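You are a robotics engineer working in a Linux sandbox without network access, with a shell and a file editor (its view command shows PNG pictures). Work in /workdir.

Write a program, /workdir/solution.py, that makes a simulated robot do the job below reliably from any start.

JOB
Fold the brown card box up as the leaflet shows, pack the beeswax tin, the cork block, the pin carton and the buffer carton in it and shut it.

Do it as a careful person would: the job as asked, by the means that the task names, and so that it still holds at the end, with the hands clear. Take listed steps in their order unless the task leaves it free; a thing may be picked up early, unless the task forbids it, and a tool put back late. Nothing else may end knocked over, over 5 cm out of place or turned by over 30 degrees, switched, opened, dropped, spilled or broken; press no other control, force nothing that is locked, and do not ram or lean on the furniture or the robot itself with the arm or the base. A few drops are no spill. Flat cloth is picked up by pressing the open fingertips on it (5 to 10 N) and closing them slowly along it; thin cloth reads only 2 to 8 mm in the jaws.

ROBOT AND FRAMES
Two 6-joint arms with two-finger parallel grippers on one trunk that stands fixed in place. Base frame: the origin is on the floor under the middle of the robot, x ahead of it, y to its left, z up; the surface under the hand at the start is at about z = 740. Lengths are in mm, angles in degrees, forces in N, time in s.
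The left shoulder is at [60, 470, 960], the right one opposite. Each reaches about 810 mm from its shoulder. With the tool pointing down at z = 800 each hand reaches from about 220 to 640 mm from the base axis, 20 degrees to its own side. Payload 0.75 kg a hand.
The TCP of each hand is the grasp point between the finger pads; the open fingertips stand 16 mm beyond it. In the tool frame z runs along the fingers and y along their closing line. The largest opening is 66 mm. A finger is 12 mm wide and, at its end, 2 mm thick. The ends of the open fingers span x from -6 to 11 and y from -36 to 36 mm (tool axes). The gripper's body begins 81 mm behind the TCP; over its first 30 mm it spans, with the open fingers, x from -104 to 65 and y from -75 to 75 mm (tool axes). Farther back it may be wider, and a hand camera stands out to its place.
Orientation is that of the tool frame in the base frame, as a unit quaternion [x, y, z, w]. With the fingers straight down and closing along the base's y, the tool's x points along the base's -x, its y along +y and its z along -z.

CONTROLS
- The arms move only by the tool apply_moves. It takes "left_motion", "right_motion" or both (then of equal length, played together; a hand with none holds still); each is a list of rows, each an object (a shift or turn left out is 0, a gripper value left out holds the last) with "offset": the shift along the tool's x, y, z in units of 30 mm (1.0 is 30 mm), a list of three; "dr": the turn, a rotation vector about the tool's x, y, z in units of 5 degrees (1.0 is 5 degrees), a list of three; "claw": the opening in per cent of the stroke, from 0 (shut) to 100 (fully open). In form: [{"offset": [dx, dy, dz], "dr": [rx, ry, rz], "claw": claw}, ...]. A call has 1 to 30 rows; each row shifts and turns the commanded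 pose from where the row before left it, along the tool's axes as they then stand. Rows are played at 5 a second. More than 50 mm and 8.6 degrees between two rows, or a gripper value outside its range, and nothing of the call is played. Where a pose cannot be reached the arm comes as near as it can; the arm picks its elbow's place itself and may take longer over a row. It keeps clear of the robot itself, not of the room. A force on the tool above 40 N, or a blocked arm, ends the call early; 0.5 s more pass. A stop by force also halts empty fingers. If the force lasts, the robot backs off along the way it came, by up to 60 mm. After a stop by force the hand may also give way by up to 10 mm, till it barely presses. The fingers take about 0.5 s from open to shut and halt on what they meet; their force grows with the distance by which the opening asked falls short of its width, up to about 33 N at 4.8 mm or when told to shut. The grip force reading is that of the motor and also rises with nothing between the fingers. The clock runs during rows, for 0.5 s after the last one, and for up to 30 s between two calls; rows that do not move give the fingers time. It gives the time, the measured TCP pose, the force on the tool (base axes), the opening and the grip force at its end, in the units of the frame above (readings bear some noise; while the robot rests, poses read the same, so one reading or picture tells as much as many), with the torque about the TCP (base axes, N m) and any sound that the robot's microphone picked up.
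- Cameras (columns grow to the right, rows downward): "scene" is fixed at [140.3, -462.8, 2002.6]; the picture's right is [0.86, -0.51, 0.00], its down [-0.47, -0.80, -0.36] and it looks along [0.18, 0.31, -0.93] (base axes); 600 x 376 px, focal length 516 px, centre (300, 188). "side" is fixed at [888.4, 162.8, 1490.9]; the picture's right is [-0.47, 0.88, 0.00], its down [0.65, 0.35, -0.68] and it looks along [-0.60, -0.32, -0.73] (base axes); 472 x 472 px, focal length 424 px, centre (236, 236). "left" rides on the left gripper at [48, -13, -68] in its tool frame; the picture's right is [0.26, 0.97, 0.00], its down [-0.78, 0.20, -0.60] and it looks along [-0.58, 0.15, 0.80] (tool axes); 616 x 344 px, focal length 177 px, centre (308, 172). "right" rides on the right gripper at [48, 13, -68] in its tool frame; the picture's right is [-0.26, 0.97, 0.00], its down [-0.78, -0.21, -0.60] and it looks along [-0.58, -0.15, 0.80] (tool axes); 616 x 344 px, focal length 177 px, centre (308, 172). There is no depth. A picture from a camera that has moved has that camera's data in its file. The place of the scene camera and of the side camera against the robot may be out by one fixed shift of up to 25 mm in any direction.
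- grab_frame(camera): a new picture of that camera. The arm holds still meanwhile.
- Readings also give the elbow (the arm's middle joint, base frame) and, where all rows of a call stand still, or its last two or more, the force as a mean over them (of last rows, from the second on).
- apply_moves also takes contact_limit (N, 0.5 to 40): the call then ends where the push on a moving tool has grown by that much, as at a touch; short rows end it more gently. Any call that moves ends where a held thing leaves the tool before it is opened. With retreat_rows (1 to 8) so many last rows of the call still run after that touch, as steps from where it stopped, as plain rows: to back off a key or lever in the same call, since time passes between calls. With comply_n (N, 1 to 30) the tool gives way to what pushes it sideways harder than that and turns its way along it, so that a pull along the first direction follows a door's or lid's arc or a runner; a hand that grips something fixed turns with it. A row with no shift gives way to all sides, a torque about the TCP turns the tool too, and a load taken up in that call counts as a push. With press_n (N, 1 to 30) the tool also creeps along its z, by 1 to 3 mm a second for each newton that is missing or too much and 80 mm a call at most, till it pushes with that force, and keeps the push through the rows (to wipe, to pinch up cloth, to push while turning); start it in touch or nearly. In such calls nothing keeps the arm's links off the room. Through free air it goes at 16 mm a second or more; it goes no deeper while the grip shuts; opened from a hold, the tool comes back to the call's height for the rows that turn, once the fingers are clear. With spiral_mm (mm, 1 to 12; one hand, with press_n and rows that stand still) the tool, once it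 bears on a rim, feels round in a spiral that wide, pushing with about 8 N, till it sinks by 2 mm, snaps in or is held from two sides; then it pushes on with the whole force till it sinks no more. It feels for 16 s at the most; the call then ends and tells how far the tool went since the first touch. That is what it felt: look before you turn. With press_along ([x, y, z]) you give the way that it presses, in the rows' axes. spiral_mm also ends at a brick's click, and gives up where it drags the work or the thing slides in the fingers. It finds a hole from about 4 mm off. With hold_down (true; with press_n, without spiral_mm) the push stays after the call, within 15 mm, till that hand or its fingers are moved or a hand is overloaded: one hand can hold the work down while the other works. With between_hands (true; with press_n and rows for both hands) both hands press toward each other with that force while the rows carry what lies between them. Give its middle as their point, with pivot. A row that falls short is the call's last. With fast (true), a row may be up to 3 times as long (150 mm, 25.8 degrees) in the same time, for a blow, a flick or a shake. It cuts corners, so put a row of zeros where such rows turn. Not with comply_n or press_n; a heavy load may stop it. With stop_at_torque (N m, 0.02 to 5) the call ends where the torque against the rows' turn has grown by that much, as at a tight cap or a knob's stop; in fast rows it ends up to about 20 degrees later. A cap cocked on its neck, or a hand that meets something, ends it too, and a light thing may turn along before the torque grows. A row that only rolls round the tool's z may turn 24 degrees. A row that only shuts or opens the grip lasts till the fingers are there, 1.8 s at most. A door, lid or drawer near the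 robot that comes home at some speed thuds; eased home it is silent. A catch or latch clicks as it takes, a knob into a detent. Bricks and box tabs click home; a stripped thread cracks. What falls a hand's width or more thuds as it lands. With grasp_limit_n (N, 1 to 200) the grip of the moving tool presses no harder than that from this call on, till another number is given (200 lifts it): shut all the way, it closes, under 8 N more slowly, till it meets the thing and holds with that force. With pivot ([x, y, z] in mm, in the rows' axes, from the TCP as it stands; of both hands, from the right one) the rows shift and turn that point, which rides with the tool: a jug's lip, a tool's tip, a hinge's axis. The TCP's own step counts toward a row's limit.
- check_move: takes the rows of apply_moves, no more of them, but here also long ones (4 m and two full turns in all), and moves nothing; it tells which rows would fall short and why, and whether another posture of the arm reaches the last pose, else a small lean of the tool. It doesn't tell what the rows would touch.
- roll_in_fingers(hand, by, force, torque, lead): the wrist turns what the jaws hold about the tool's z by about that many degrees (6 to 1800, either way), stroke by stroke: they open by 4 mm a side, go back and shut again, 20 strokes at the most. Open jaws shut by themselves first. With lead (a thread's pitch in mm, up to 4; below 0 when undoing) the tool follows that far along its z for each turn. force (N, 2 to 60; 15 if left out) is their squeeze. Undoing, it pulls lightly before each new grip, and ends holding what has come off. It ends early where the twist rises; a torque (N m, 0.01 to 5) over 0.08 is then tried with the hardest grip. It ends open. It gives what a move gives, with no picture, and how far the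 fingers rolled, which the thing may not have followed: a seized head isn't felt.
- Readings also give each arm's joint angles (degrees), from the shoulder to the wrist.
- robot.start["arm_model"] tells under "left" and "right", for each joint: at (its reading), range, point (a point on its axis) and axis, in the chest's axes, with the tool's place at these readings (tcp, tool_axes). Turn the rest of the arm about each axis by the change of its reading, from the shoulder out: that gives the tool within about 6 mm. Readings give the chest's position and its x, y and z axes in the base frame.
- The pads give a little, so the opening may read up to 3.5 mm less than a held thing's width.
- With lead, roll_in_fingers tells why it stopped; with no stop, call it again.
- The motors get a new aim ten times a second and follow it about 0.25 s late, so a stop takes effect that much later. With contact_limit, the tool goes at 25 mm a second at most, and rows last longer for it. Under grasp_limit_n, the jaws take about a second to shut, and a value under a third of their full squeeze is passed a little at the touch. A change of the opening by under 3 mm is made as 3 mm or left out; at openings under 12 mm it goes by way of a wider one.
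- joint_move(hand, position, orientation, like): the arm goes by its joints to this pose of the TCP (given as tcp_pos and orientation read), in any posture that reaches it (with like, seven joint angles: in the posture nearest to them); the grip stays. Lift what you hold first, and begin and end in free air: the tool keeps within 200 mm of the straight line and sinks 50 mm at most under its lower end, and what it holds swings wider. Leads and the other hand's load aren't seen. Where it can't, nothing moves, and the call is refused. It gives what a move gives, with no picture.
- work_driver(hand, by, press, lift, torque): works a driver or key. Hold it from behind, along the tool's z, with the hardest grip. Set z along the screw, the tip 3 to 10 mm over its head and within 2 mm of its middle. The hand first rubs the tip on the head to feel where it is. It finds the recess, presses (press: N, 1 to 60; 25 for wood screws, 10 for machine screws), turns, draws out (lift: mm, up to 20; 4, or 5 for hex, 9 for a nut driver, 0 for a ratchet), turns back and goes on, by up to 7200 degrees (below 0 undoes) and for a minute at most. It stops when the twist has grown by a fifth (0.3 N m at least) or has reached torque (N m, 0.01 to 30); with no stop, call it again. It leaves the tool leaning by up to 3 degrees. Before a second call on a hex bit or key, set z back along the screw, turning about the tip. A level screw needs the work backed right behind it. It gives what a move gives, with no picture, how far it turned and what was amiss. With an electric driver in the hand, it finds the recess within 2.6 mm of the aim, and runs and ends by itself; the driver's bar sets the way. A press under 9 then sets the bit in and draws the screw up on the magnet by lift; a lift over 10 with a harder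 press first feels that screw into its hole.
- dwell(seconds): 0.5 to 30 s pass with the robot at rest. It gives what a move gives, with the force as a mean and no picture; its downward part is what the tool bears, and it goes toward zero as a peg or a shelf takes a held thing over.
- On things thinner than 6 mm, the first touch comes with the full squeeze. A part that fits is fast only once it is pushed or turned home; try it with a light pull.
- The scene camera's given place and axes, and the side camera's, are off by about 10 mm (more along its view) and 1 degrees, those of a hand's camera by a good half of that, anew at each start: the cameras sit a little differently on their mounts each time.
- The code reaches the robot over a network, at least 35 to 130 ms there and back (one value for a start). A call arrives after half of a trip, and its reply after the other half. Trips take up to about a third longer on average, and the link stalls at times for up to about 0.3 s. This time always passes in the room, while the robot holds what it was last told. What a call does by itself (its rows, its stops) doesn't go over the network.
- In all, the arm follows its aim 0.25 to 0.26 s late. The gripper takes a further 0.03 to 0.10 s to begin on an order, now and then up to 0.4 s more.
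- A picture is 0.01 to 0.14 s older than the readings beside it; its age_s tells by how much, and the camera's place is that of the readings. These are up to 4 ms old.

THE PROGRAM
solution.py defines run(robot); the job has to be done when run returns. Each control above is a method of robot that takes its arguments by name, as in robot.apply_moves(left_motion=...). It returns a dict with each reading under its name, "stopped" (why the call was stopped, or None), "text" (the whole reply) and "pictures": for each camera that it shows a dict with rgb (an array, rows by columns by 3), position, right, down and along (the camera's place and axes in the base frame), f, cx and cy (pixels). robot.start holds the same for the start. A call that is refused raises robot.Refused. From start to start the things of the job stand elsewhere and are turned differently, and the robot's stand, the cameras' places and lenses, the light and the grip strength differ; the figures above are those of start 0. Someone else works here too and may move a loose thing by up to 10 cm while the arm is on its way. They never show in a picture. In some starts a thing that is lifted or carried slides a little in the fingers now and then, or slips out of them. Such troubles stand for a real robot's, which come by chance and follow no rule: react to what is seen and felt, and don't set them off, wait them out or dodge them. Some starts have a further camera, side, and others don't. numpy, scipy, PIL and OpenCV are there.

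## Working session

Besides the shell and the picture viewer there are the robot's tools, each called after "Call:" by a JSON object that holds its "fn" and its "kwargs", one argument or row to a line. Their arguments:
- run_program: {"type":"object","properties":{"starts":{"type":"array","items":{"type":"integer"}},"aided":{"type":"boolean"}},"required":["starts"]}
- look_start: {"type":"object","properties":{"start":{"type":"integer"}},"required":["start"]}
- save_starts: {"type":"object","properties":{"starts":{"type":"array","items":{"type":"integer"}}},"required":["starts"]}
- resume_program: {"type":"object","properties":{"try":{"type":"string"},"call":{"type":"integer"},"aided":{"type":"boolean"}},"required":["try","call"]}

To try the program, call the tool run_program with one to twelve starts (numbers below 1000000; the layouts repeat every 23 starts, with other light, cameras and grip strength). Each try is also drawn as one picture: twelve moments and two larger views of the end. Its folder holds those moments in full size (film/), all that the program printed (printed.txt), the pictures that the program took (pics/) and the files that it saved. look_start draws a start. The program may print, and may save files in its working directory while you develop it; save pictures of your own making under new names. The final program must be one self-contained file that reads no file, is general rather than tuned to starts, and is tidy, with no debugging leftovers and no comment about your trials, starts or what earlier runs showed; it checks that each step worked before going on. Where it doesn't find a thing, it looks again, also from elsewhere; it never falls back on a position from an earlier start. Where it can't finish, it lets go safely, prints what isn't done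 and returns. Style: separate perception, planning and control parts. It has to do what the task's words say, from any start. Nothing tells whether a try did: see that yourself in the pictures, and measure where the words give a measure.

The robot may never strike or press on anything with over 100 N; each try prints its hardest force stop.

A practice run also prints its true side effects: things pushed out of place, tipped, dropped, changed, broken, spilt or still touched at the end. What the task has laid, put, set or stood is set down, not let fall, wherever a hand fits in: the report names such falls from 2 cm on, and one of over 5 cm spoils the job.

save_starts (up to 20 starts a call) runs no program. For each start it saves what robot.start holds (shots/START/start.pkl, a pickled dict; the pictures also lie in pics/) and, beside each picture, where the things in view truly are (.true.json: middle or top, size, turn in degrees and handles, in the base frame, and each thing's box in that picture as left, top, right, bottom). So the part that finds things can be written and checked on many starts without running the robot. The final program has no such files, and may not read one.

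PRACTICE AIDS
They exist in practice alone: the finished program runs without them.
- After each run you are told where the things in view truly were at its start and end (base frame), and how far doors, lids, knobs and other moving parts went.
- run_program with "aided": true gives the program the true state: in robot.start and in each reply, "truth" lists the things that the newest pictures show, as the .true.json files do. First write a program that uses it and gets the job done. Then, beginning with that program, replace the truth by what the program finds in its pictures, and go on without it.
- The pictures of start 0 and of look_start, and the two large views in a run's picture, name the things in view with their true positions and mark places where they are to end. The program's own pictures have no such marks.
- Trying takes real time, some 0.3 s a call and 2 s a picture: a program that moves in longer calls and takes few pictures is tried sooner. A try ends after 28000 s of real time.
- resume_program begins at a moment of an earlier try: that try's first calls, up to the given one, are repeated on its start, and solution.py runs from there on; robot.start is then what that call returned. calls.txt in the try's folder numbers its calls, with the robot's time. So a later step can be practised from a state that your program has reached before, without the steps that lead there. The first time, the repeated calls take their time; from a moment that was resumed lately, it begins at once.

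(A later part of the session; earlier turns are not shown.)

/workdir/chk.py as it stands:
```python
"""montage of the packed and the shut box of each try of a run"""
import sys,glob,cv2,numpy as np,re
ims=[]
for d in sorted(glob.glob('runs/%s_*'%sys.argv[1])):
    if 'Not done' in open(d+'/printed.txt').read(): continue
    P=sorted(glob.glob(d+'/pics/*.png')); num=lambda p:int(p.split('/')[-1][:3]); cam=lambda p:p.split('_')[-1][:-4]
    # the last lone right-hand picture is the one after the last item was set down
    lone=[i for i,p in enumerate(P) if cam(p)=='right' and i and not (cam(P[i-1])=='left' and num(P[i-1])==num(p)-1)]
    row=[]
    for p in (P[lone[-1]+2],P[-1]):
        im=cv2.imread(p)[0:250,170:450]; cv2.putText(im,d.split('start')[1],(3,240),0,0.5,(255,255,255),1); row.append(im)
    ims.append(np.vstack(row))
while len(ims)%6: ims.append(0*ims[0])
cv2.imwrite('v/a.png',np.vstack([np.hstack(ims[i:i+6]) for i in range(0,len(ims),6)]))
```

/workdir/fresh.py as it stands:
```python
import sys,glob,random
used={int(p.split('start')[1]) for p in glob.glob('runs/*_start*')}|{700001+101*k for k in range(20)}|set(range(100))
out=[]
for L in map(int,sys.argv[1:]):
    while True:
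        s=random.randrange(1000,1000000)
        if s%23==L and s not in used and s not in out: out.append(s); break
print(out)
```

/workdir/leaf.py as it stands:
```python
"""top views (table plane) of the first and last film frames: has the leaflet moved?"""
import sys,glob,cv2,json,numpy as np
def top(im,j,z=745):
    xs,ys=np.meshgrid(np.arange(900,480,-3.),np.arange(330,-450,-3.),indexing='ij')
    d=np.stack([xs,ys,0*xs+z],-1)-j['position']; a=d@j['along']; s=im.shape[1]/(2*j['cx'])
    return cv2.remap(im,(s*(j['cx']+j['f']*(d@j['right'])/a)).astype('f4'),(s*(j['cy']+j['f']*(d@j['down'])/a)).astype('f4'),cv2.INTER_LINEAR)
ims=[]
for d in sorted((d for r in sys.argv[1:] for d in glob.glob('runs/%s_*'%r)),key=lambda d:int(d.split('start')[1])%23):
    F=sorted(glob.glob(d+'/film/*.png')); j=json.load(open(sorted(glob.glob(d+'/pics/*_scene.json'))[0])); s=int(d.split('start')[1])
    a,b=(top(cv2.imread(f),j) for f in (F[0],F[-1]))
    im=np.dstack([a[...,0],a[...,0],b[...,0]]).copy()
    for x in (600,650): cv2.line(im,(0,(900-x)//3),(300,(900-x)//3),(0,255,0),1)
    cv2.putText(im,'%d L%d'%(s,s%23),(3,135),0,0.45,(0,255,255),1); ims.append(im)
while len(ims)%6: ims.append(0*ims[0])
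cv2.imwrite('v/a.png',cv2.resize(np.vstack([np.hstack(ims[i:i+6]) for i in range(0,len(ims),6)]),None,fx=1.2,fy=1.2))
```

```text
Done: roll the inner wall in
Done: fold the left back ear in
Done: fold the right back ear in
Done: fold the back wall up
Done: fold the left wing in
Done: fold the right wing in
Done: fold the flap
Done: pack the beeswax tin
Done: pack the cork block
Done: pack the pin carton
Done: pack the buffer carton
Done: shut the lid
The box is folded, packed and shut.

start 104737: the program ran to its end; ended at 1225 s after 448 calls; force stops 0; side effects: none; picture: runs/121_start104737/film.png
truly, at the start (base frame, mm): brown card box middle [319.0, -54.0, 741.0], turned -85.0 degrees; beeswax tin middle [325.0, 183.0, 758.0], turned 134.0 degrees; brown card box inside top [321.0, -54.0, 743.0], turned -85.0 degrees; cork block middle [385.0, 240.0, 758.0], turned 142.0 degrees; pin carton middle [312.0, -390.0, 758.0], turned 54.0 degrees; buffer carton middle [384.0, -433.0, 758.0], turned 65.0 degrees; brown card box left side middle [308.0, 74.0, 741.0], turned to 0.0 degrees (shut 90.0, open 0.0); brown card box left back ear middle [391.0, 80.0, 741.0], turned to 0.0 degrees (shut 90.0, open 0.0); brown card box back wall middle [402.0, -47.0, 741.0], turned to -0.0 degrees (shut 90.0, open 0.0); brown card box left front ear middle [223.0, 67.0, 741.0], turned to -0.0 degrees (shut 90.0, open 0.0); brown card box left lid wing middle [473.0, 77.0, 741.0], turned to 0.0 degrees (shut 90.0, open 0.0); brown card box front wall middle [236.0, -61.0, 741.0], turned to -0.0 degrees (shut 90.0, open 0.0); brown card box lid middle [480.0, -41.0, 741.0], turned to -0.0 degrees (shut 90.0, open 0.0); brown card box wall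 top middle [211.0, -63.0, 741.0], turned to -0.0 degrees (shut 90.0, open 0.0); finish goods board middle [360.0, 216.0, 744.0], turned 134.0 degrees; brown card box inner wall middle [187.0, -65.0, 741.0], turned to -0.0 degrees (shut 90.0, open 0.0)
truly, at the end (base frame, mm): brown card box middle [367.0, -46.0, 741.0], turned -82.0 degrees; beeswax tin middle [361.0, 18.0, 752.0], turned 68.0 degrees; brown card box inside top [369.0, -46.0, 743.0], turned -82.0 degrees; cork block middle [353.0, -43.0, 752.0], turned 96.0 degrees; pin carton middle [405.0, -50.0, 752.0], turned 98.0 degrees; buffer carton middle [362.0, -110.0, 752.0], turned 98.0 degrees; brown card box right lid wing middle [385.0, -144.0, 767.0], turned to 100.6 degrees (shut 90.0, open 0.0); brown card box right side middle [381.0, -152.0, 763.0], turned to 89.4 degrees (shut 90.0, open 0.0); brown card box left lid wing middle [358.0, 53.0, 767.0], turned to 96.9 degrees (shut 90.0, open 0.0); brown card box left side middle [353.0, 59.0, 763.0], turned to 89.4 degrees (shut 90.0, open 0.0); brown card box left back ear middle [414.0, 43.0, 763.0], turned to 89.3 degrees (shut 90.0, open 0.0); brown card box right back ear middle [436.0, -120.0, 763.0], turned to 89.3 degrees (shut 90.0, open 0.0); brown card box right front ear middle [320.0, -133.0, 763.0], turned to 89.5 degrees (shut 90.0, open 0.0); brown card box lid middle [374.0, -45.0, 783.0], turned to 94.3 degrees (shut 90.0, open 0.0); brown card box left front ear middle [298.0, 25.0, 763.0], turned to 89.5 degrees (shut 90.0, open 0.0); brown card box wall top middle [309.0, -54.0, 785.0], turned to 85.0 degrees (shut 90.0, open 0.0)
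truly, parts that move: brown card box left side turns from 90 (shut) to 0 (open) degrees: 0 at the start, 0 to 145.3 on the way, 89.4 at the end; brown card box left back ear turns from 90 (shut) to 0 (open) degrees: 0 at the start, -26 to 148 on the way, 89.3 at the end; brown card box back wall turns from 90 (shut) to 0 (open) degrees: -0 at the start, -1 to 91.6 on the way, 87.2 at the end; brown card box left front ear turns from 90 (shut) to 0 (open) degrees: -0 at the start, -26 to 145.9 on the way, 89.5 at the end; brown card box left lid wing turns from 90 (shut) to 0 (open) degrees: 0 at the start, 0 to 162.7 on the way, 96.9 at the end; brown card box front wall turns from 90 (shut) to 0 (open) degrees: -0 at the start, -0 to 90.8 on the way, 89.3 at the end; brown card box lid turns from 90 (shut) to 0 (open) degrees: -0 at the start, -0.9 to 94.3 on the way, 94.3 at the end; brown card box wall top turns from 90 (shut) to 0 (open) degrees: -0 at the start, -0 to 98.5 on the way, 85 at the end
Done: find the blank
Done: calibrate
Done: fold the left side up
Done: fold the right side up
Done: fold the left front ear in
Done: fold the right front ear in
Done: fold the front wall up
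Done: bend the wall top
Done: roll the inner wall in
Done: fold the left back ear in
Done: fold the right back ear in
Done: fold the back wall up
Done: fold the left wing in
Done: fold the right wing in
Done: fold the flap
Done: pack the beeswax tin
Done: pack the cork block
Done: pack the pin carton
Done: pack the buffer carton
Done: shut the lid
The box is folded, packed and shut.

start 854710: the program ran to its end; ended at 1185 s after 426 calls; force stops 0; side effects: none; picture: runs/121_start854710/film.png
truly, at the start (base frame, mm): brown card box middle [319.0, -68.0, 741.0], turned -92.0 degrees; beeswax tin middle [453.0, 238.0, 758.0], turned -112.0 degrees; brown card box inside top [321.0, -68.0, 743.0], turned -92.0 degrees; cork block middle [376.0, 269.0, 758.0], turned -104.0 degrees; pin carton middle [330.0, -309.0, 758.0], turned -7.0 degrees; buffer carton middle [327.0, -392.0, 758.0], turned 4.0 degrees; brown card box right back ear middle [398.0, -198.0, 741.0], turned to 0.0 degrees (shut 90.0, open 0.0); brown card box right side middle [315.0, -196.0, 741.0], turned to 0.0 degrees (shut 90.0, open 0.0); brown card box right lid wing middle [480.0, -190.0, 741.0], turned to 0.0 degrees (shut 90.0, open 0.0); brown card box back wall middle [403.0, -70.0, 741.0], turned to -0.0 degrees (shut 90.0, open 0.0); brown card box right front ear middle [230.0, -193.0, 741.0], turned to -0.0 degrees (shut 90.0, open 0.0); brown card box left side middle [323.0, 60.0, 741.0], turned to 0.0 degrees (shut 90.0, open 0.0); brown card box lid middle [480.0, -73.0, 741.0], turned to -0.0 degrees (shut 90.0, open 0.0); spare goods board middle [329.0, -357.0, 744.0], turned -2.0 degrees; brown card box left back ear middle [406.0, 58.0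, 741.0], turned to 0.0 degrees (shut 90.0, open 0.0); brown card box left front ear middle [238.0, 63.0, 741.0], turned to -0.0 degrees (shut 90.0, open 0.0)
truly, at the end (base frame, mm): brown card box middle [347.0, -43.0, 741.0], turned -88.0 degrees; beeswax tin middle [348.0, 24.0, 752.0], turned -171.0 degrees; brown card box inside top [349.0, -43.0, 743.0], turned -88.0 degrees; cork block middle [332.0, -36.0, 752.0], turned -91.0 degrees; pin carton middle [382.0, -49.0, 752.0], turned 92.0 degrees; buffer carton middle [338.0, -104.0, 752.0], turned 92.0 degrees; brown card box right lid wing middle [355.0, -143.0, 766.0], turned to 98.0 degrees (shut 90.0, open 0.0); brown card box right side middle [350.0, -149.0, 763.0], turned to 89.7 degrees (shut 90.0, open 0.0); brown card box left lid wing middle [349.0, 57.0, 766.0], turned to 99.3 degrees (shut 90.0, open 0.0); brown card box left side middle [344.0, 64.0, 763.0], turned to 89.7 degrees (shut 90.0, open 0.0); brown card box right back ear middle [408.0, -123.0, 763.0], turned to 89.3 degrees (shut 90.0, open 0.0); brown card box left back ear middle [403.0, 41.0, 763.0], turned to 89.3 degrees (shut 90.0, open 0.0); brown card box right front ear middle [291.0, -124.0, 763.0], turned to 89.5 degrees (shut 90.0, open 0.0); brown card box left front ear middle [286.0, 35.0, 763.0], turned to 89.5 degrees (shut 90.0, open 0.0); brown card box lid middle [354.0, -43.0, 782.0], turned to 95.3 degrees (shut 90.0, open 0.0); brown card box wall top middle [289.0, -45.0, 785.0], turned to 82.8 degrees (shut 90.0, open 0.0)
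truly, parts that move: brown card box right back ear turns from 90 (shut) to 0 (open) degrees: 0 at the start, -40.1 to 144.9 on the way, 89.3 at the end; brown card box right side turns from 90 (shut) to 0 (open) degrees: 0 at the start, 0 to 149.3 on the way, 89.7 at the end; brown card box right lid wing turns from 90 (shut) to 0 (open) degrees: 0 at the start, 0 to 164.4 on the way, 98 at the end; brown card box back wall turns from 90 (shut) to 0 (open) degrees: -0 at the start, -0.2 to 91.9 on the way, 87.3 at the end; brown card box right front ear turns from 90 (shut) to 0 (open) degrees: -0 at the start, -40.2 to 145.4 on the way, 89.5 at the end; brown card box left side turns from 90 (shut) to 0 (open) degrees: 0 at the start, 0 to 151.5 on the way, 89.7 at the end; brown card box lid turns from 90 (shut) to 0 (open) degrees: -0 at the start, -0.8 to 95.3 on the way, 95.3 at the end; brown card box left back ear turns from 90 (shut) to 0 (open) degrees: 0 at the start, -48.8 to 145.5 on the way, 89.3 at the end
Done: find the blank
Done: calibrate
Done: fold the left side up
Done: fold the right side up
Done: fold the left front ear in
Done: fold the right front ear in
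Done: fold the front wall up
Done: bend the wall top
Done: roll the inner wall in
Done: fold the left back ear in
Done: fold the right back ear in
Done: fold the back wall up
Done: fold the left wing in
Done: fold the right wing in
Done: fold the flap
Done: pack the beeswax tin
Done: pack the cork block
Done: pack the pin carton
Done: pack the buffer carton
Done: shut the lid
The box is folded, packed and shut.

start 149514: the program ran to its end; ended at 1199 s after 437 calls; force stops 0; side effects: none; picture: runs/121_start149514/film.png
truly, at the start (base frame, mm): brown card box middle [322.0, -124.0, 741.0], turned -82.0 degrees; beeswax tin middle [354.0, 260.0, 758.0], turned 2.0 degrees; brown card box inside top [324.0, -123.0, 743.0], turned -82.0 degrees; cork block middle [356.0, 177.0, 758.0], turned 10.0 degrees; pin carton middle [450.0, -346.0, 758.0], turned -77.0 degrees; buffer carton middle [371.0, -372.0, 758.0], turned -66.0 degrees; brown card box left side middle [305.0, 3.0, 741.0], turned to 0.0 degrees (shut 90.0, open 0.0); brown card box right side middle [340.0, -250.0, 741.0], turned to 0.0 degrees (shut 90.0, open 0.0); brown card box left front ear middle [220.0, -8.0, 741.0], turned to -0.0 degrees (shut 90.0, open 0.0); brown card box right back ear middle [422.0, -239.0, 741.0], turned to 0.0 degrees (shut 90.0, open 0.0); brown card box left back ear middle [387.0, 15.0, 741.0], turned to 0.0 degrees (shut 90.0, open 0.0); brown card box right front ear middle [255.0, -262.0, 741.0], turned to -0.0 degrees (shut 90.0, open 0.0); brown card box back wall middle [405.0, -112.0, 741.0], turned to -0.0 degrees (shut 90.0, open 0.0); finish goods board middle [355.0, 212.0, 744.0], turned 2.0 degrees; spare goods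 board middle [404.0, -361.0, 744.0], turned -72.0 degrees; brown card box right lid wing middle [501.0, -218.0, 741.0], turned to 0.0 degrees (shut 90.0, open 0.0)
truly, at the end (base frame, mm): brown card box middle [347.0, -99.0, 741.0], turned -88.0 degrees; beeswax tin middle [347.0, -34.0, 752.0], turned -51.0 degrees; brown card box inside top [349.0, -99.0, 743.0], turned -88.0 degrees; cork block middle [333.0, -94.0, 752.0], turned -89.0 degrees; pin carton middle [384.0, -104.0, 752.0], turned -88.0 degrees; buffer carton middle [337.0, -162.0, 752.0], turned 91.0 degrees; brown card box right lid wing middle [355.0, -199.0, 767.0], turned to 99.2 degrees (shut 90.0, open 0.0); brown card box right side middle [350.0, -206.0, 763.0], turned to 89.4 degrees (shut 90.0, open 0.0); brown card box left lid wing middle [350.0, 1.0, 767.0], turned to 96.6 degrees (shut 90.0, open 0.0); brown card box left side middle [345.0, 7.0, 763.0], turned to 89.4 degrees (shut 90.0, open 0.0); brown card box right back ear middle [408.0, -180.0, 763.0], turned to 89.3 degrees (shut 90.0, open 0.0); brown card box left back ear middle [404.0, -16.0, 763.0], turned to 89.3 degrees (shut 90.0, open 0.0); brown card box right front ear middle [291.0, -181.0, 763.0], turned to 89.5 degrees (shut 90.0, open 0.0); brown card box left front ear middle [287.0, -21.0, 763.0], turned to 89.5 degrees (shut 90.0, open 0.0); brown card box lid middle [354.0, -99.0, 783.0], turned to 94.5 degrees (shut 90.0, open 0.0); brown card box wall top middle [289.0, -101.0, 785.0], turned to 82.5 degrees (shut 90.0, open 0.0)
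truly, parts that move: brown card box left side turns from 90 (shut) to 0 (open) degrees: 0 at the start, 0 to 147.5 on the way, 89.4 at the end; brown card box right side turns from 90 (shut) to 0 (open) degrees: 0 at the start, 0 to 150.9 on the way, 89.4 at the end; brown card box left front ear turns from 90 (shut) to 0 (open) degrees: -0 at the start, -32.4 to 147 on the way, 89.5 at the end; brown card box right back ear turns from 90 (shut) to 0 (open) degrees: 0 at the start, -46.7 to 145 on the way, 89.3 at the end; brown card box left back ear turns from 90 (shut) to 0 (open) degrees: 0 at the start, -32.3 to 145.6 on the way, 89.3 at the end; brown card box right front ear turns from 90 (shut) to 0 (open) degrees: -0 at the start, -46.7 to 145.9 on the way, 89.5 at the end; brown card box back wall turns from 90 (shut) to 0 (open) degrees: -0 at the start, -0.3 to 91.8 on the way, 87.2 at the end; brown card box right lid wing turns from 90 (shut) to 0 (open) degrees: 0 at the start, 0 to 166.6 on the way, 99.2 at the end
Done: find the blank
Done: calibrate
Done: fold the left side up
Done: fold the right side up
Done: fold the left front ear in
Done: fold the right front ear in
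Done: fold the front wall up
Done: bend the wall top
Done: roll the inner wall in
Done: fold the left back ear in
Done: fold the right back ear in
Done: fold the back wall up
Done: fold the left wing in
Done: fold the right wing in
Done: fold the flap
Done: pack the beeswax tin
Done: pack the cork block
Done: pack the pin carton
Done: pack the buffer carton
Done: shut the lid
The box is folded, packed and shut.

start 549927: the program ran to its end; ended at 1327 s after 519 calls; force stops 0; side effects: none; picture: runs/121_start549927/film.png
truly, at the start (base frame, mm): brown card box middle [342.0, 4.0, 741.0], turned -64.0 degrees; beeswax tin middle [394.0, 274.0, 758.0], turned 144.0 degrees; brown card box inside top [343.0, 5.0, 743.0], turned -64.0 degrees; cork block middle [443.0, 341.0, 758.0], turned 152.0 degrees; pin carton middle [351.0, -255.0, 758.0], turned -44.0 degrees; buffer carton middle [299.0, -320.0, 758.0], turned -33.0 degrees; brown card box right front ear middle [321.0, -149.0, 741.0], turned to -0.0 degrees (shut 90.0, open 0.0); brown card box right side middle [398.0, -111.0, 741.0], turned to 0.0 degrees (shut 90.0, open 0.0); brown card box left side middle [285.0, 119.0, 741.0], turned to 0.0 degrees (shut 90.0, open 0.0); brown card box left front ear middle [209.0, 81.0, 741.0], turned to -0.0 degrees (shut 90.0, open 0.0); brown card box front wall middle [267.0, -33.0, 741.0], turned to -0.0 degrees (shut 90.0, open 0.0); brown card box wall top middle [244.0, -44.0, 741.0], turned to -0.0 degrees (shut 90.0, open 0.0); brown card box inner wall middle [222.0, -54.0, 741.0], turned to -0.0 degrees (shut 90.0, open 0.0); spare goods board middle [321.0, -293.0, 744.0], turned -39.0 degrees; brown card box left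 back ear middle [360.0, 155.0, 741.0], turned to 0.0 degrees (shut 90.0, open 0.0); brown card box right back ear middle [472.0, -75.0, 741.0], turned to 0.0 degrees (shut 90.0, open 0.0)
truly, at the end (base frame, mm): brown card box middle [371.0, -16.0, 741.0], turned -82.0 degrees; beeswax tin middle [364.0, 50.0, 752.0], turned 61.0 degrees; brown card box inside top [372.0, -15.0, 743.0], turned -82.0 degrees; cork block middle [355.0, -12.0, 752.0], turned 97.0 degrees; pin carton middle [407.0, -19.0, 752.0], turned 98.0 degrees; buffer carton middle [369.0, -77.0, 752.0], turned 97.0 degrees; brown card box right lid wing middle [389.0, -113.0, 769.0], turned to 100.8 degrees (shut 90.0, open 0.0); brown card box right side middle [386.0, -121.0, 763.0], turned to 89.0 degrees (shut 90.0, open 0.0); brown card box left lid wing middle [361.0, 84.0, 769.0], turned to 97.5 degrees (shut 90.0, open 0.0); brown card box left side middle [356.0, 90.0, 763.0], turned to 89.0 degrees (shut 90.0, open 0.0); brown card box left back ear middle [417.0, 74.0, 763.0], turned to 89.3 degrees (shut 90.0, open 0.0); brown card box right front ear middle [324.0, -103.0, 763.0], turned to 89.5 degrees (shut 90.0, open 0.0); brown card box right back ear middle [440.0, -89.0, 763.0], turned to 89.3 degrees (shut 90.0, open 0.0); brown card box left front ear middle [302.0, 55.0, 763.0], turned to 89.5 degrees (shut 90.0, open 0.0); brown card box lid middle [378.0, -15.0, 785.0], turned to 92.5 degrees (shut 90.0, open 0.0); brown card box wall top middle [313.0, -24.0, 785.0], turned to 80.9 degrees (shut 90.0, open 0.0)
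truly, parts that move: brown card box right front ear turns from 90 (shut) to 0 (open) degrees: -0 at the start, -39.9 to 145.8 on the way, 89.5 at the end; brown card box right side turns from 90 (shut) to 0 (open) degrees: 0 at the start, 0 to 149.2 on the way, 89 at the end; brown card box left side turns from 90 (shut) to 0 (open) degrees: 0 at the start, 0 to 146.8 on the way, 89 at the end; brown card box left front ear turns from 90 (shut) to 0 (open) degrees: -0 at the start, -29.1 to 146.1 on the way, 89.5 at the end; brown card box front wall turns from 90 (shut) to 0 (open) degrees: -0 at the start, -0 to 90.7 on the way, 89.4 at the end; brown card box wall top turns from 90 (shut) to 0 (open) degrees: -0 at the start, -0 to 98.1 on the way, 80.9 at the end; brown card box inner wall turns from 90 (shut) to 0 (open) degrees: -0 at the start, -0 to 109.1 on the way, 98 at the end; brown card box left back ear turns from 90 (shut) to 0 (open) degrees: 0 at the start, -29 to 147.3 on the way, 89.3 at the end
Done: find the blank
Done: calibrate
Done: fold the left side up
Done: fold the right side up
Done: fold the left front ear in
Done: fold the right front ear in
Done: fold the front wall up
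Done: bend the wall top
Done: roll the inner wall in
Done: fold the left back ear in
Done: fold the right back ear in
Done: fold the back wall up
Done: fold the left wing in
Done: fold the right wing in
Done: fold the flap
Done: pack the beeswax tin
Done: pack the cork block
Done: pack the pin carton
Done: pack the buffer carton
Done: shut the lid
The box is folded, packed and shut.

start 754789: the program ran to its end; ended at 1247 s after 493 calls; force stops 0; side effects: none; picture: runs/121_start754789/film.png
truly, at the start (base frame, mm): brown card box middle [281.0, -66.0, 741.0], turned -70.0 degrees; beeswax tin middle [384.0, 229.0, 758.0], turned -87.0 degrees; brown card box inside top [283.0, -65.0, 743.0], turned -70.0 degrees; cork block middle [301.0, 225.0, 758.0], turned -79.0 degrees; pin carton middle [313.0, -396.0, 758.0], turned -172.0 degrees; buffer carton middle [295.0, -315.0, 758.0], turned -161.0 degrees; brown card box left back ear middle [316.0, 83.0, 741.0], turned to 0.0 degrees (shut 90.0, open 0.0); brown card box left lid wing middle [396.0, 101.0, 741.0], turned to 0.0 degrees (shut 90.0, open 0.0); brown card box left side middle [238.0, 55.0, 741.0], turned to 0.0 degrees (shut 90.0, open 0.0); finish goods board middle [336.0, 227.0, 744.0], turned -87.0 degrees; brown card box back wall middle [360.0, -37.0, 741.0], turned to -0.0 degrees (shut 90.0, open 0.0); brown card box lid middle [433.0, -11.0, 741.0], turned to -0.0 degrees (shut 90.0, open 0.0); brown card box lid flap middle [502.0, 14.0, 741.0], turned to 0.0 degrees (shut 90.0, open 0.0); brown card box left front ear middle [158.0, 26.0, 741.0], turned to -0.0 degrees (shut 90.0, open 0.0); brown card box right back ear middle [402.0, -158.0,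 741.0], turned to 0.0 degrees (shut 90.0, open 0.0); brown card box right side middle [325.0, -186.0, 741.0], turned to 0.0 degrees (shut 90.0, open 0.0)
truly, at the end (base frame, mm): brown card box middle [349.0, -41.0, 741.0], turned -87.0 degrees; beeswax tin middle [349.0, 24.0, 752.0], turned -168.0 degrees; cork block middle [336.0, -38.0, 752.0], turned -87.0 degrees; pin carton middle [385.0, -46.0, 752.0], turned -86.0 degrees; buffer carton middle [340.0, -104.0, 752.0], turned -87.0 degrees; brown card box right lid wing middle [360.0, -141.0, 766.0], turned to 97.0 degrees (shut 90.0, open 0.0); brown card box right side middle [355.0, -147.0, 763.0], turned to 89.6 degrees (shut 90.0, open 0.0); brown card box left lid wing middle [349.0, 58.0, 766.0], turned to 100.6 degrees (shut 90.0, open 0.0); brown card box left side middle [344.0, 66.0, 763.0], turned to 89.6 degrees (shut 90.0, open 0.0); brown card box left back ear middle [404.0, 44.0, 763.0], turned to 89.4 degrees (shut 90.0, open 0.0); brown card box right front ear middle [295.0, -123.0, 763.0], turned to 89.5 degrees (shut 90.0, open 0.0); brown card box left front ear middle [287.0, 36.0, 763.0], turned to 89.5 degrees (shut 90.0, open 0.0); brown card box lid middle [356.0, -41.0, 782.0], turned to 95.3 degrees (shut 90.0, open 0.0); brown card box wall top middle [291.0, -44.0, 785.0], turned to 84.5 degrees (shut 90.0, open 0.0); brown card box back wall middle [412.0, -38.0, 763.0], turned to 87.3 degrees (shut 90.0, open 0.0); finish goods board middle [336.0, 227.0, 744.0], turned -87.0 degrees
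truly, parts that move: brown card box left back ear turns from 90 (shut) to 0 (open) degrees: 0 at the start, -33.8 to 141.5 on the way, 89.4 at the end; brown card box left lid wing turns from 90 (shut) to 0 (open) degrees: 0 at the start, 0 to 168.5 on the way, 100.6 at the end; brown card box left side turns from 90 (shut) to 0 (open) degrees: 0 at the start, 0 to 147.8 on the way, 89.6 at the end; brown card box back wall turns from 90 (shut) to 0 (open) degrees: -0 at the start, -0.3 to 91.9 on the way, 87.3 at the end; brown card box lid turns from 90 (shut) to 0 (open) degrees: -0 at the start, -0.9 to 95.3 on the way, 95.3 at the end; brown card box lid flap turns from 90 (shut) to 0 (open) degrees: 0 at the start, 0 to 110.1 on the way, 84.6 at the end; brown card box left front ear turns from 90 (shut) to 0 (open) degrees: -0 at the start, -33.8 to 145.4 on the way, 89.5 at the end; brown card box right back ear turns from 90 (shut) to 0 (open) degrees: 0 at the start, -49.1 to 143.4 on the way, 89.4 at the end
Done: find the blank
Done: calibrate
Done: fold the left side up
Done: fold the right side up
Done: fold the left front ear in
Done: fold the right front ear in
Done: fold the front wall up
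Done: bend the wall top
Done: roll the inner wall in
Done: fold the left back ear in
Done: fold the right back ear in
Done: fold the back wall up
Done: fold the left wing in
Done: fold the right wing in
Done: fold the flap
Done: pack the beeswax tin
Done: pack the cork block
Done: pack the pin carton
Done: pack the buffer carton
Done: shut the lid
The box is folded, packed and shut.

start 244447: the program ran to its end; ended at 1177 s after 427 calls; force stops 0; side effects: none; picture: runs/121_start244447/film.png
truly, at the start (base frame, mm): brown card box middle [317.0, -69.0, 741.0], turned -106.0 degrees; beeswax tin middle [427.0, 209.0, 758.0], turned 106.0 degrees; brown card box inside top [319.0, -70.0, 743.0], turned -106.0 degrees; cork block middle [507.0, 232.0, 758.0], turned 114.0 degrees; pin carton middle [391.0, -324.0, 758.0], turned 23.0 degrees; buffer carton middle [430.0, -397.0, 758.0], turned 34.0 degrees; brown card box right back ear middle [362.0, -215.0, 741.0], turned to 0.0 degrees (shut 90.0, open 0.0); brown card box right side middle [282.0, -193.0, 741.0], turned to 0.0 degrees (shut 90.0, open 0.0); brown card box right lid wing middle [443.0, -227.0, 741.0], turned to 0.0 degrees (shut 90.0, open 0.0); brown card box back wall middle [397.0, -92.0, 741.0], turned to -0.0 degrees (shut 90.0, open 0.0); brown card box lid middle [472.0, -113.0, 741.0], turned to -0.0 degrees (shut 90.0, open 0.0); brown card box right front ear middle [200.0, -169.0, 741.0], turned to -0.0 degrees (shut 90.0, open 0.0); spare goods board middle [413.0, -366.0, 744.0], turned 28.0 degrees; brown card box lid flap middle [543.0, -133.0, 741.0], turned to 0.0 degrees (shut 90.0, open 0.0); brown card box front wall middle [237.0, -47.0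, 741.0], turned to -0.0 degrees (shut 90.0, open 0.0); brown card box left front ear middle [269.0, 77.0, 741.0], turned to -0.0 degrees (shut 90.0, open 0.0)
truly, at the end (base frame, mm): brown card box middle [343.0, -41.0, 741.0], turned -88.0 degrees; beeswax tin middle [344.0, 23.0, 752.0], turned 53.0 degrees; brown card box inside top [345.0, -41.0, 743.0], turned -88.0 degrees; cork block middle [325.0, -37.0, 752.0], turned 87.0 degrees; pin carton middle [377.0, -46.0, 752.0], turned 92.0 degrees; buffer carton middle [333.0, -105.0, 752.0], turned 93.0 degrees; brown card box right lid wing middle [352.0, -140.0, 766.0], turned to 100.8 degrees (shut 90.0, open 0.0); brown card box right side middle [347.0, -148.0, 763.0], turned to 89.7 degrees (shut 90.0, open 0.0); brown card box left lid wing middle [344.0, 59.0, 766.0], turned to 98.6 degrees (shut 90.0, open 0.0); brown card box left side middle [338.0, 65.0, 763.0], turned to 89.7 degrees (shut 90.0, open 0.0); brown card box right back ear middle [405.0, -121.0, 763.0], turned to 89.3 degrees (shut 90.0, open 0.0); brown card box left back ear middle [398.0, 44.0, 763.0], turned to 89.4 degrees (shut 90.0, open 0.0); brown card box right front ear middle [288.0, -123.0, 763.0], turned to 89.5 degrees (shut 90.0, open 0.0); brown card box left front ear middle [281.0, 36.0, 763.0], turned to 89.5 degrees (shut 90.0, open 0.0); brown card box lid middle [350.0, -41.0, 782.0], turned to 95.3 degrees (shut 90.0, open 0.0); brown card box wall top middle [284.0, -44.0, 785.0], turned to 82.8 degrees (shut 90.0, open 0.0)
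truly, parts that move: brown card box right back ear turns from 90 (shut) to 0 (open) degrees: 0 at the start, -33.2 to 145.3 on the way, 89.3 at the end; brown card box right side turns from 90 (shut) to 0 (open) degrees: 0 at the start, 0 to 147.7 on the way, 89.7 at the end; brown card box right lid wing turns from 90 (shut) to 0 (open) degrees: 0 at the start, 0 to 169 on the way, 100.8 at the end; brown card box back wall turns from 90 (shut) to 0 (open) degrees: -0 at the start, -0.2 to 91.9 on the way, 87.3 at the end; brown card box lid turns from 90 (shut) to 0 (open) degrees: -0 at the start, -0.8 to 95.3 on the way, 95.3 at the end; brown card box right front ear turns from 90 (shut) to 0 (open) degrees: -0 at the start, -33.3 to 145.3 on the way, 89.5 at the end; brown card box lid flap turns from 90 (shut) to 0 (open) degrees: 0 at the start, 0 to 104.8 on the way, 84.2 at the end; brown card box front wall turns from 90 (shut) to 0 (open) degrees: -0 at the start, -0 to 90.7 on the way, 89.4 at the end
Done: find the blank
Done: calibrate
Done: fold the left side up
Done: fold the right side up
Done: fold the left front ear in
Done: fold the right front ear in
Done: fold the front wall up
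Done: bend the wall top
Done: roll the inner wall in
Done: fold the left back ear in
Done: fold the right back ear in
Done: fold the back wall up
Done: fold the left wing in
Done: fold the right wing in
Done: fold the flap
Done: pack the beeswax tin
Done: pack the cork block
Done: pack the pin carton
Done: pack the buffer carton
Done: shut the lid
The box is folded, packed and shut.

start 396367: the program ran to its end; ended at 1180 s after 426 calls; force stops 0; side effects: none; picture: runs/121_start396367/film.png
truly, at the start (base frame, mm): brown card box middle [290.0, 7.0, 741.0], turned -103.0 degrees; beeswax tin middle [427.0, 248.0, 758.0], turned -124.0 degrees; brown card box inside top [292.0, 6.0, 743.0], turned -103.0 degrees; cork block middle [358.0, 295.0, 758.0], turned -116.0 degrees; pin carton middle [461.0, -275.0, 758.0], turned -110.0 degrees; buffer carton middle [381.0, -253.0, 758.0], turned -99.0 degrees; brown card box right back ear middle [341.0, -137.0, 741.0], turned to 0.0 degrees (shut 90.0, open 0.0); brown card box left side middle [319.0, 132.0, 741.0], turned to 0.0 degrees (shut 90.0, open 0.0); brown card box right side middle [261.0, -118.0, 741.0], turned to 0.0 degrees (shut 90.0, open 0.0); brown card box left back ear middle [400.0, 112.0, 741.0], turned to 0.0 degrees (shut 90.0, open 0.0); brown card box right lid wing middle [423.0, -145.0, 741.0], turned to 0.0 degrees (shut 90.0, open 0.0); brown card box left front ear middle [236.0, 151.0, 741.0], turned to -0.0 degrees (shut 90.0, open 0.0); brown card box back wall middle [371.0, -12.0, 741.0], turned to -0.0 degrees (shut 90.0, open 0.0); spare goods board middle [415.0, -263.0, 744.0], turned -105.0 degrees; brown card box right front ear middle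 [178.0, -98.0, 741.0], turned to -0.0 degrees (shut 90.0, open 0.0); finish goods board middle [387.0, 275.0, 744.0], turned -124.0 degrees
truly, at the end (base frame, mm): brown card box middle [341.0, -15.0, 741.0], turned -87.0 degrees; beeswax tin middle [340.0, 51.0, 752.0], turned 149.0 degrees; brown card box inside top [343.0, -15.0, 743.0], turned -87.0 degrees; cork block middle [327.0, -9.0, 752.0], turned -91.0 degrees; pin carton middle [377.0, -20.0, 752.0], turned -87.0 degrees; buffer carton middle [334.0, -76.0, 752.0], turned -87.0 degrees; brown card box right lid wing middle [351.0, -114.0, 767.0], turned to 99.7 degrees (shut 90.0, open 0.0); brown card box right side middle [346.0, -121.0, 763.0], turned to 89.4 degrees (shut 90.0, open 0.0); brown card box left lid wing middle [341.0, 85.0, 767.0], turned to 99.0 degrees (shut 90.0, open 0.0); brown card box left side middle [336.0, 92.0, 763.0], turned to 89.4 degrees (shut 90.0, open 0.0); brown card box left back ear middle [396.0, 70.0, 763.0], turned to 89.4 degrees (shut 90.0, open 0.0); brown card box right back ear middle [403.0, -94.0, 763.0], turned to 89.4 degrees (shut 90.0, open 0.0); brown card box right front ear middle [286.0, -97.0, 763.0], turned to 89.5 degrees (shut 90.0, open 0.0); brown card box left front ear middle [279.0, 62.0, 763.0], turned to 89.5 degrees (shut 90.0, open 0.0); brown card box lid middle [348.0, -14.0, 783.0], turned to 94.4 degrees (shut 90.0, open 0.0); spare goods board middle [415.0, -263.0, 744.0], turned -105.0 degrees
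truly, parts that move: brown card box right back ear turns from 90 (shut) to 0 (open) degrees: 0 at the start, -39.9 to 146.7 on the way, 89.4 at the end; brown card box left side turns from 90 (shut) to 0 (open) degrees: 0 at the start, 0 to 147.8 on the way, 89.4 at the end; brown card box right side turns from 90 (shut) to 0 (open) degrees: 0 at the start, 0 to 149.2 on the way, 89.4 at the end; brown card box left back ear turns from 90 (shut) to 0 (open) degrees: 0 at the start, -33.8 to 147.4 on the way, 89.4 at the end; brown card box right lid wing turns from 90 (shut) to 0 (open) degrees: 0 at the start, 0 to 167.2 on the way, 99.7 at the end; brown card box left front ear turns from 90 (shut) to 0 (open) degrees: -0 at the start, -33.8 to 145.1 on the way, 89.5 at the end; brown card box back wall turns from 90 (shut) to 0 (open) degrees: -0 at the start, -0.2 to 91.8 on the way, 87.2 at the end; brown card box right front ear turns from 90 (shut) to 0 (open) degrees: -0 at the start, -40 to 146.1 on the way, 89.5 at the end
Done: find the blank
Done: calibrate
Done: fold the left side up
Done: fold the right side up
Done: fold the left front ear in
Done: fold the right front ear in
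Done: fold the front wall up
Done: bend the wall top
Done: roll the inner wall in
Done: fold the left back ear in
Done: fold the right back ear in
Done: fold the back wall up
Done: fold the left wing in
Done: fold the right wing in
Done: fold the flap
Done: pack the beeswax tin
Done: pack the cork block
Done: pack the pin carton
Done: pack the buffer carton
Done: shut the lid
The box is folded, packed and shut.
```

```bash
cd /workdir && python3 leaf.py 121 && cp v/a.png v/b.png && python3 chk.py 121 && grep -l Interrupted runs/121_*/printed.txt
```

```text
(no output)
```

View /workdir/v/a.png

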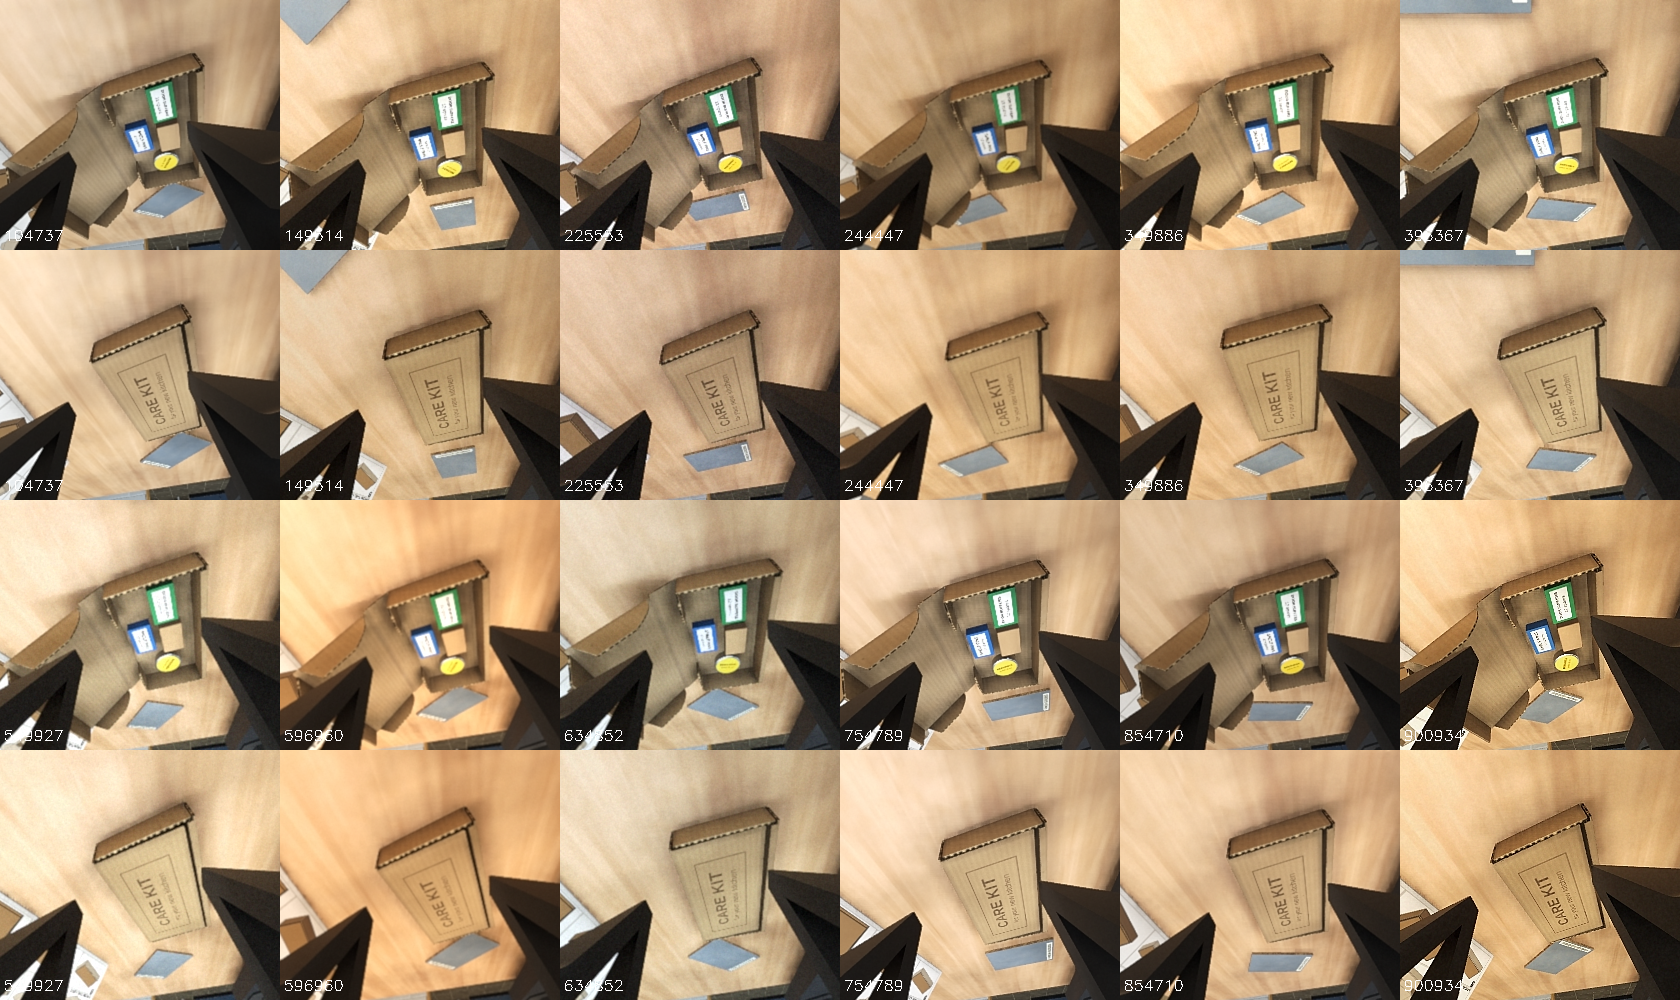

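View /workdir/v/b.png

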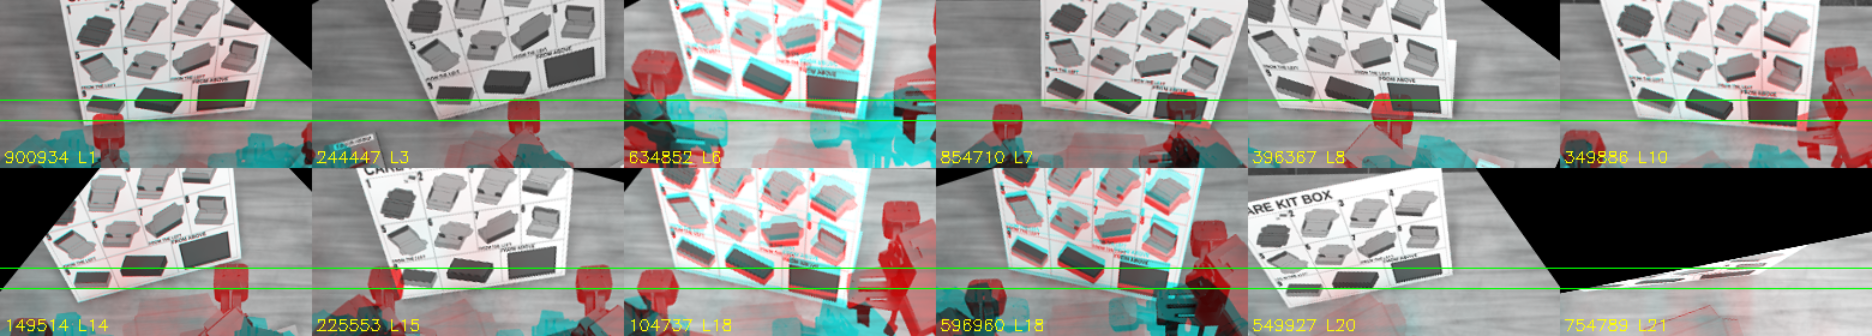

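```bash
cd /workdir && cmp solution.py sol_121.py && python3 fresh.py 0 2 4 5 9 11 12 13 16 17 19 22
```

```text
[437023, 378973, 830005, 98077, 217313, 952648, 461231, 54753, 83000, 494034, 349366, 111480]
```

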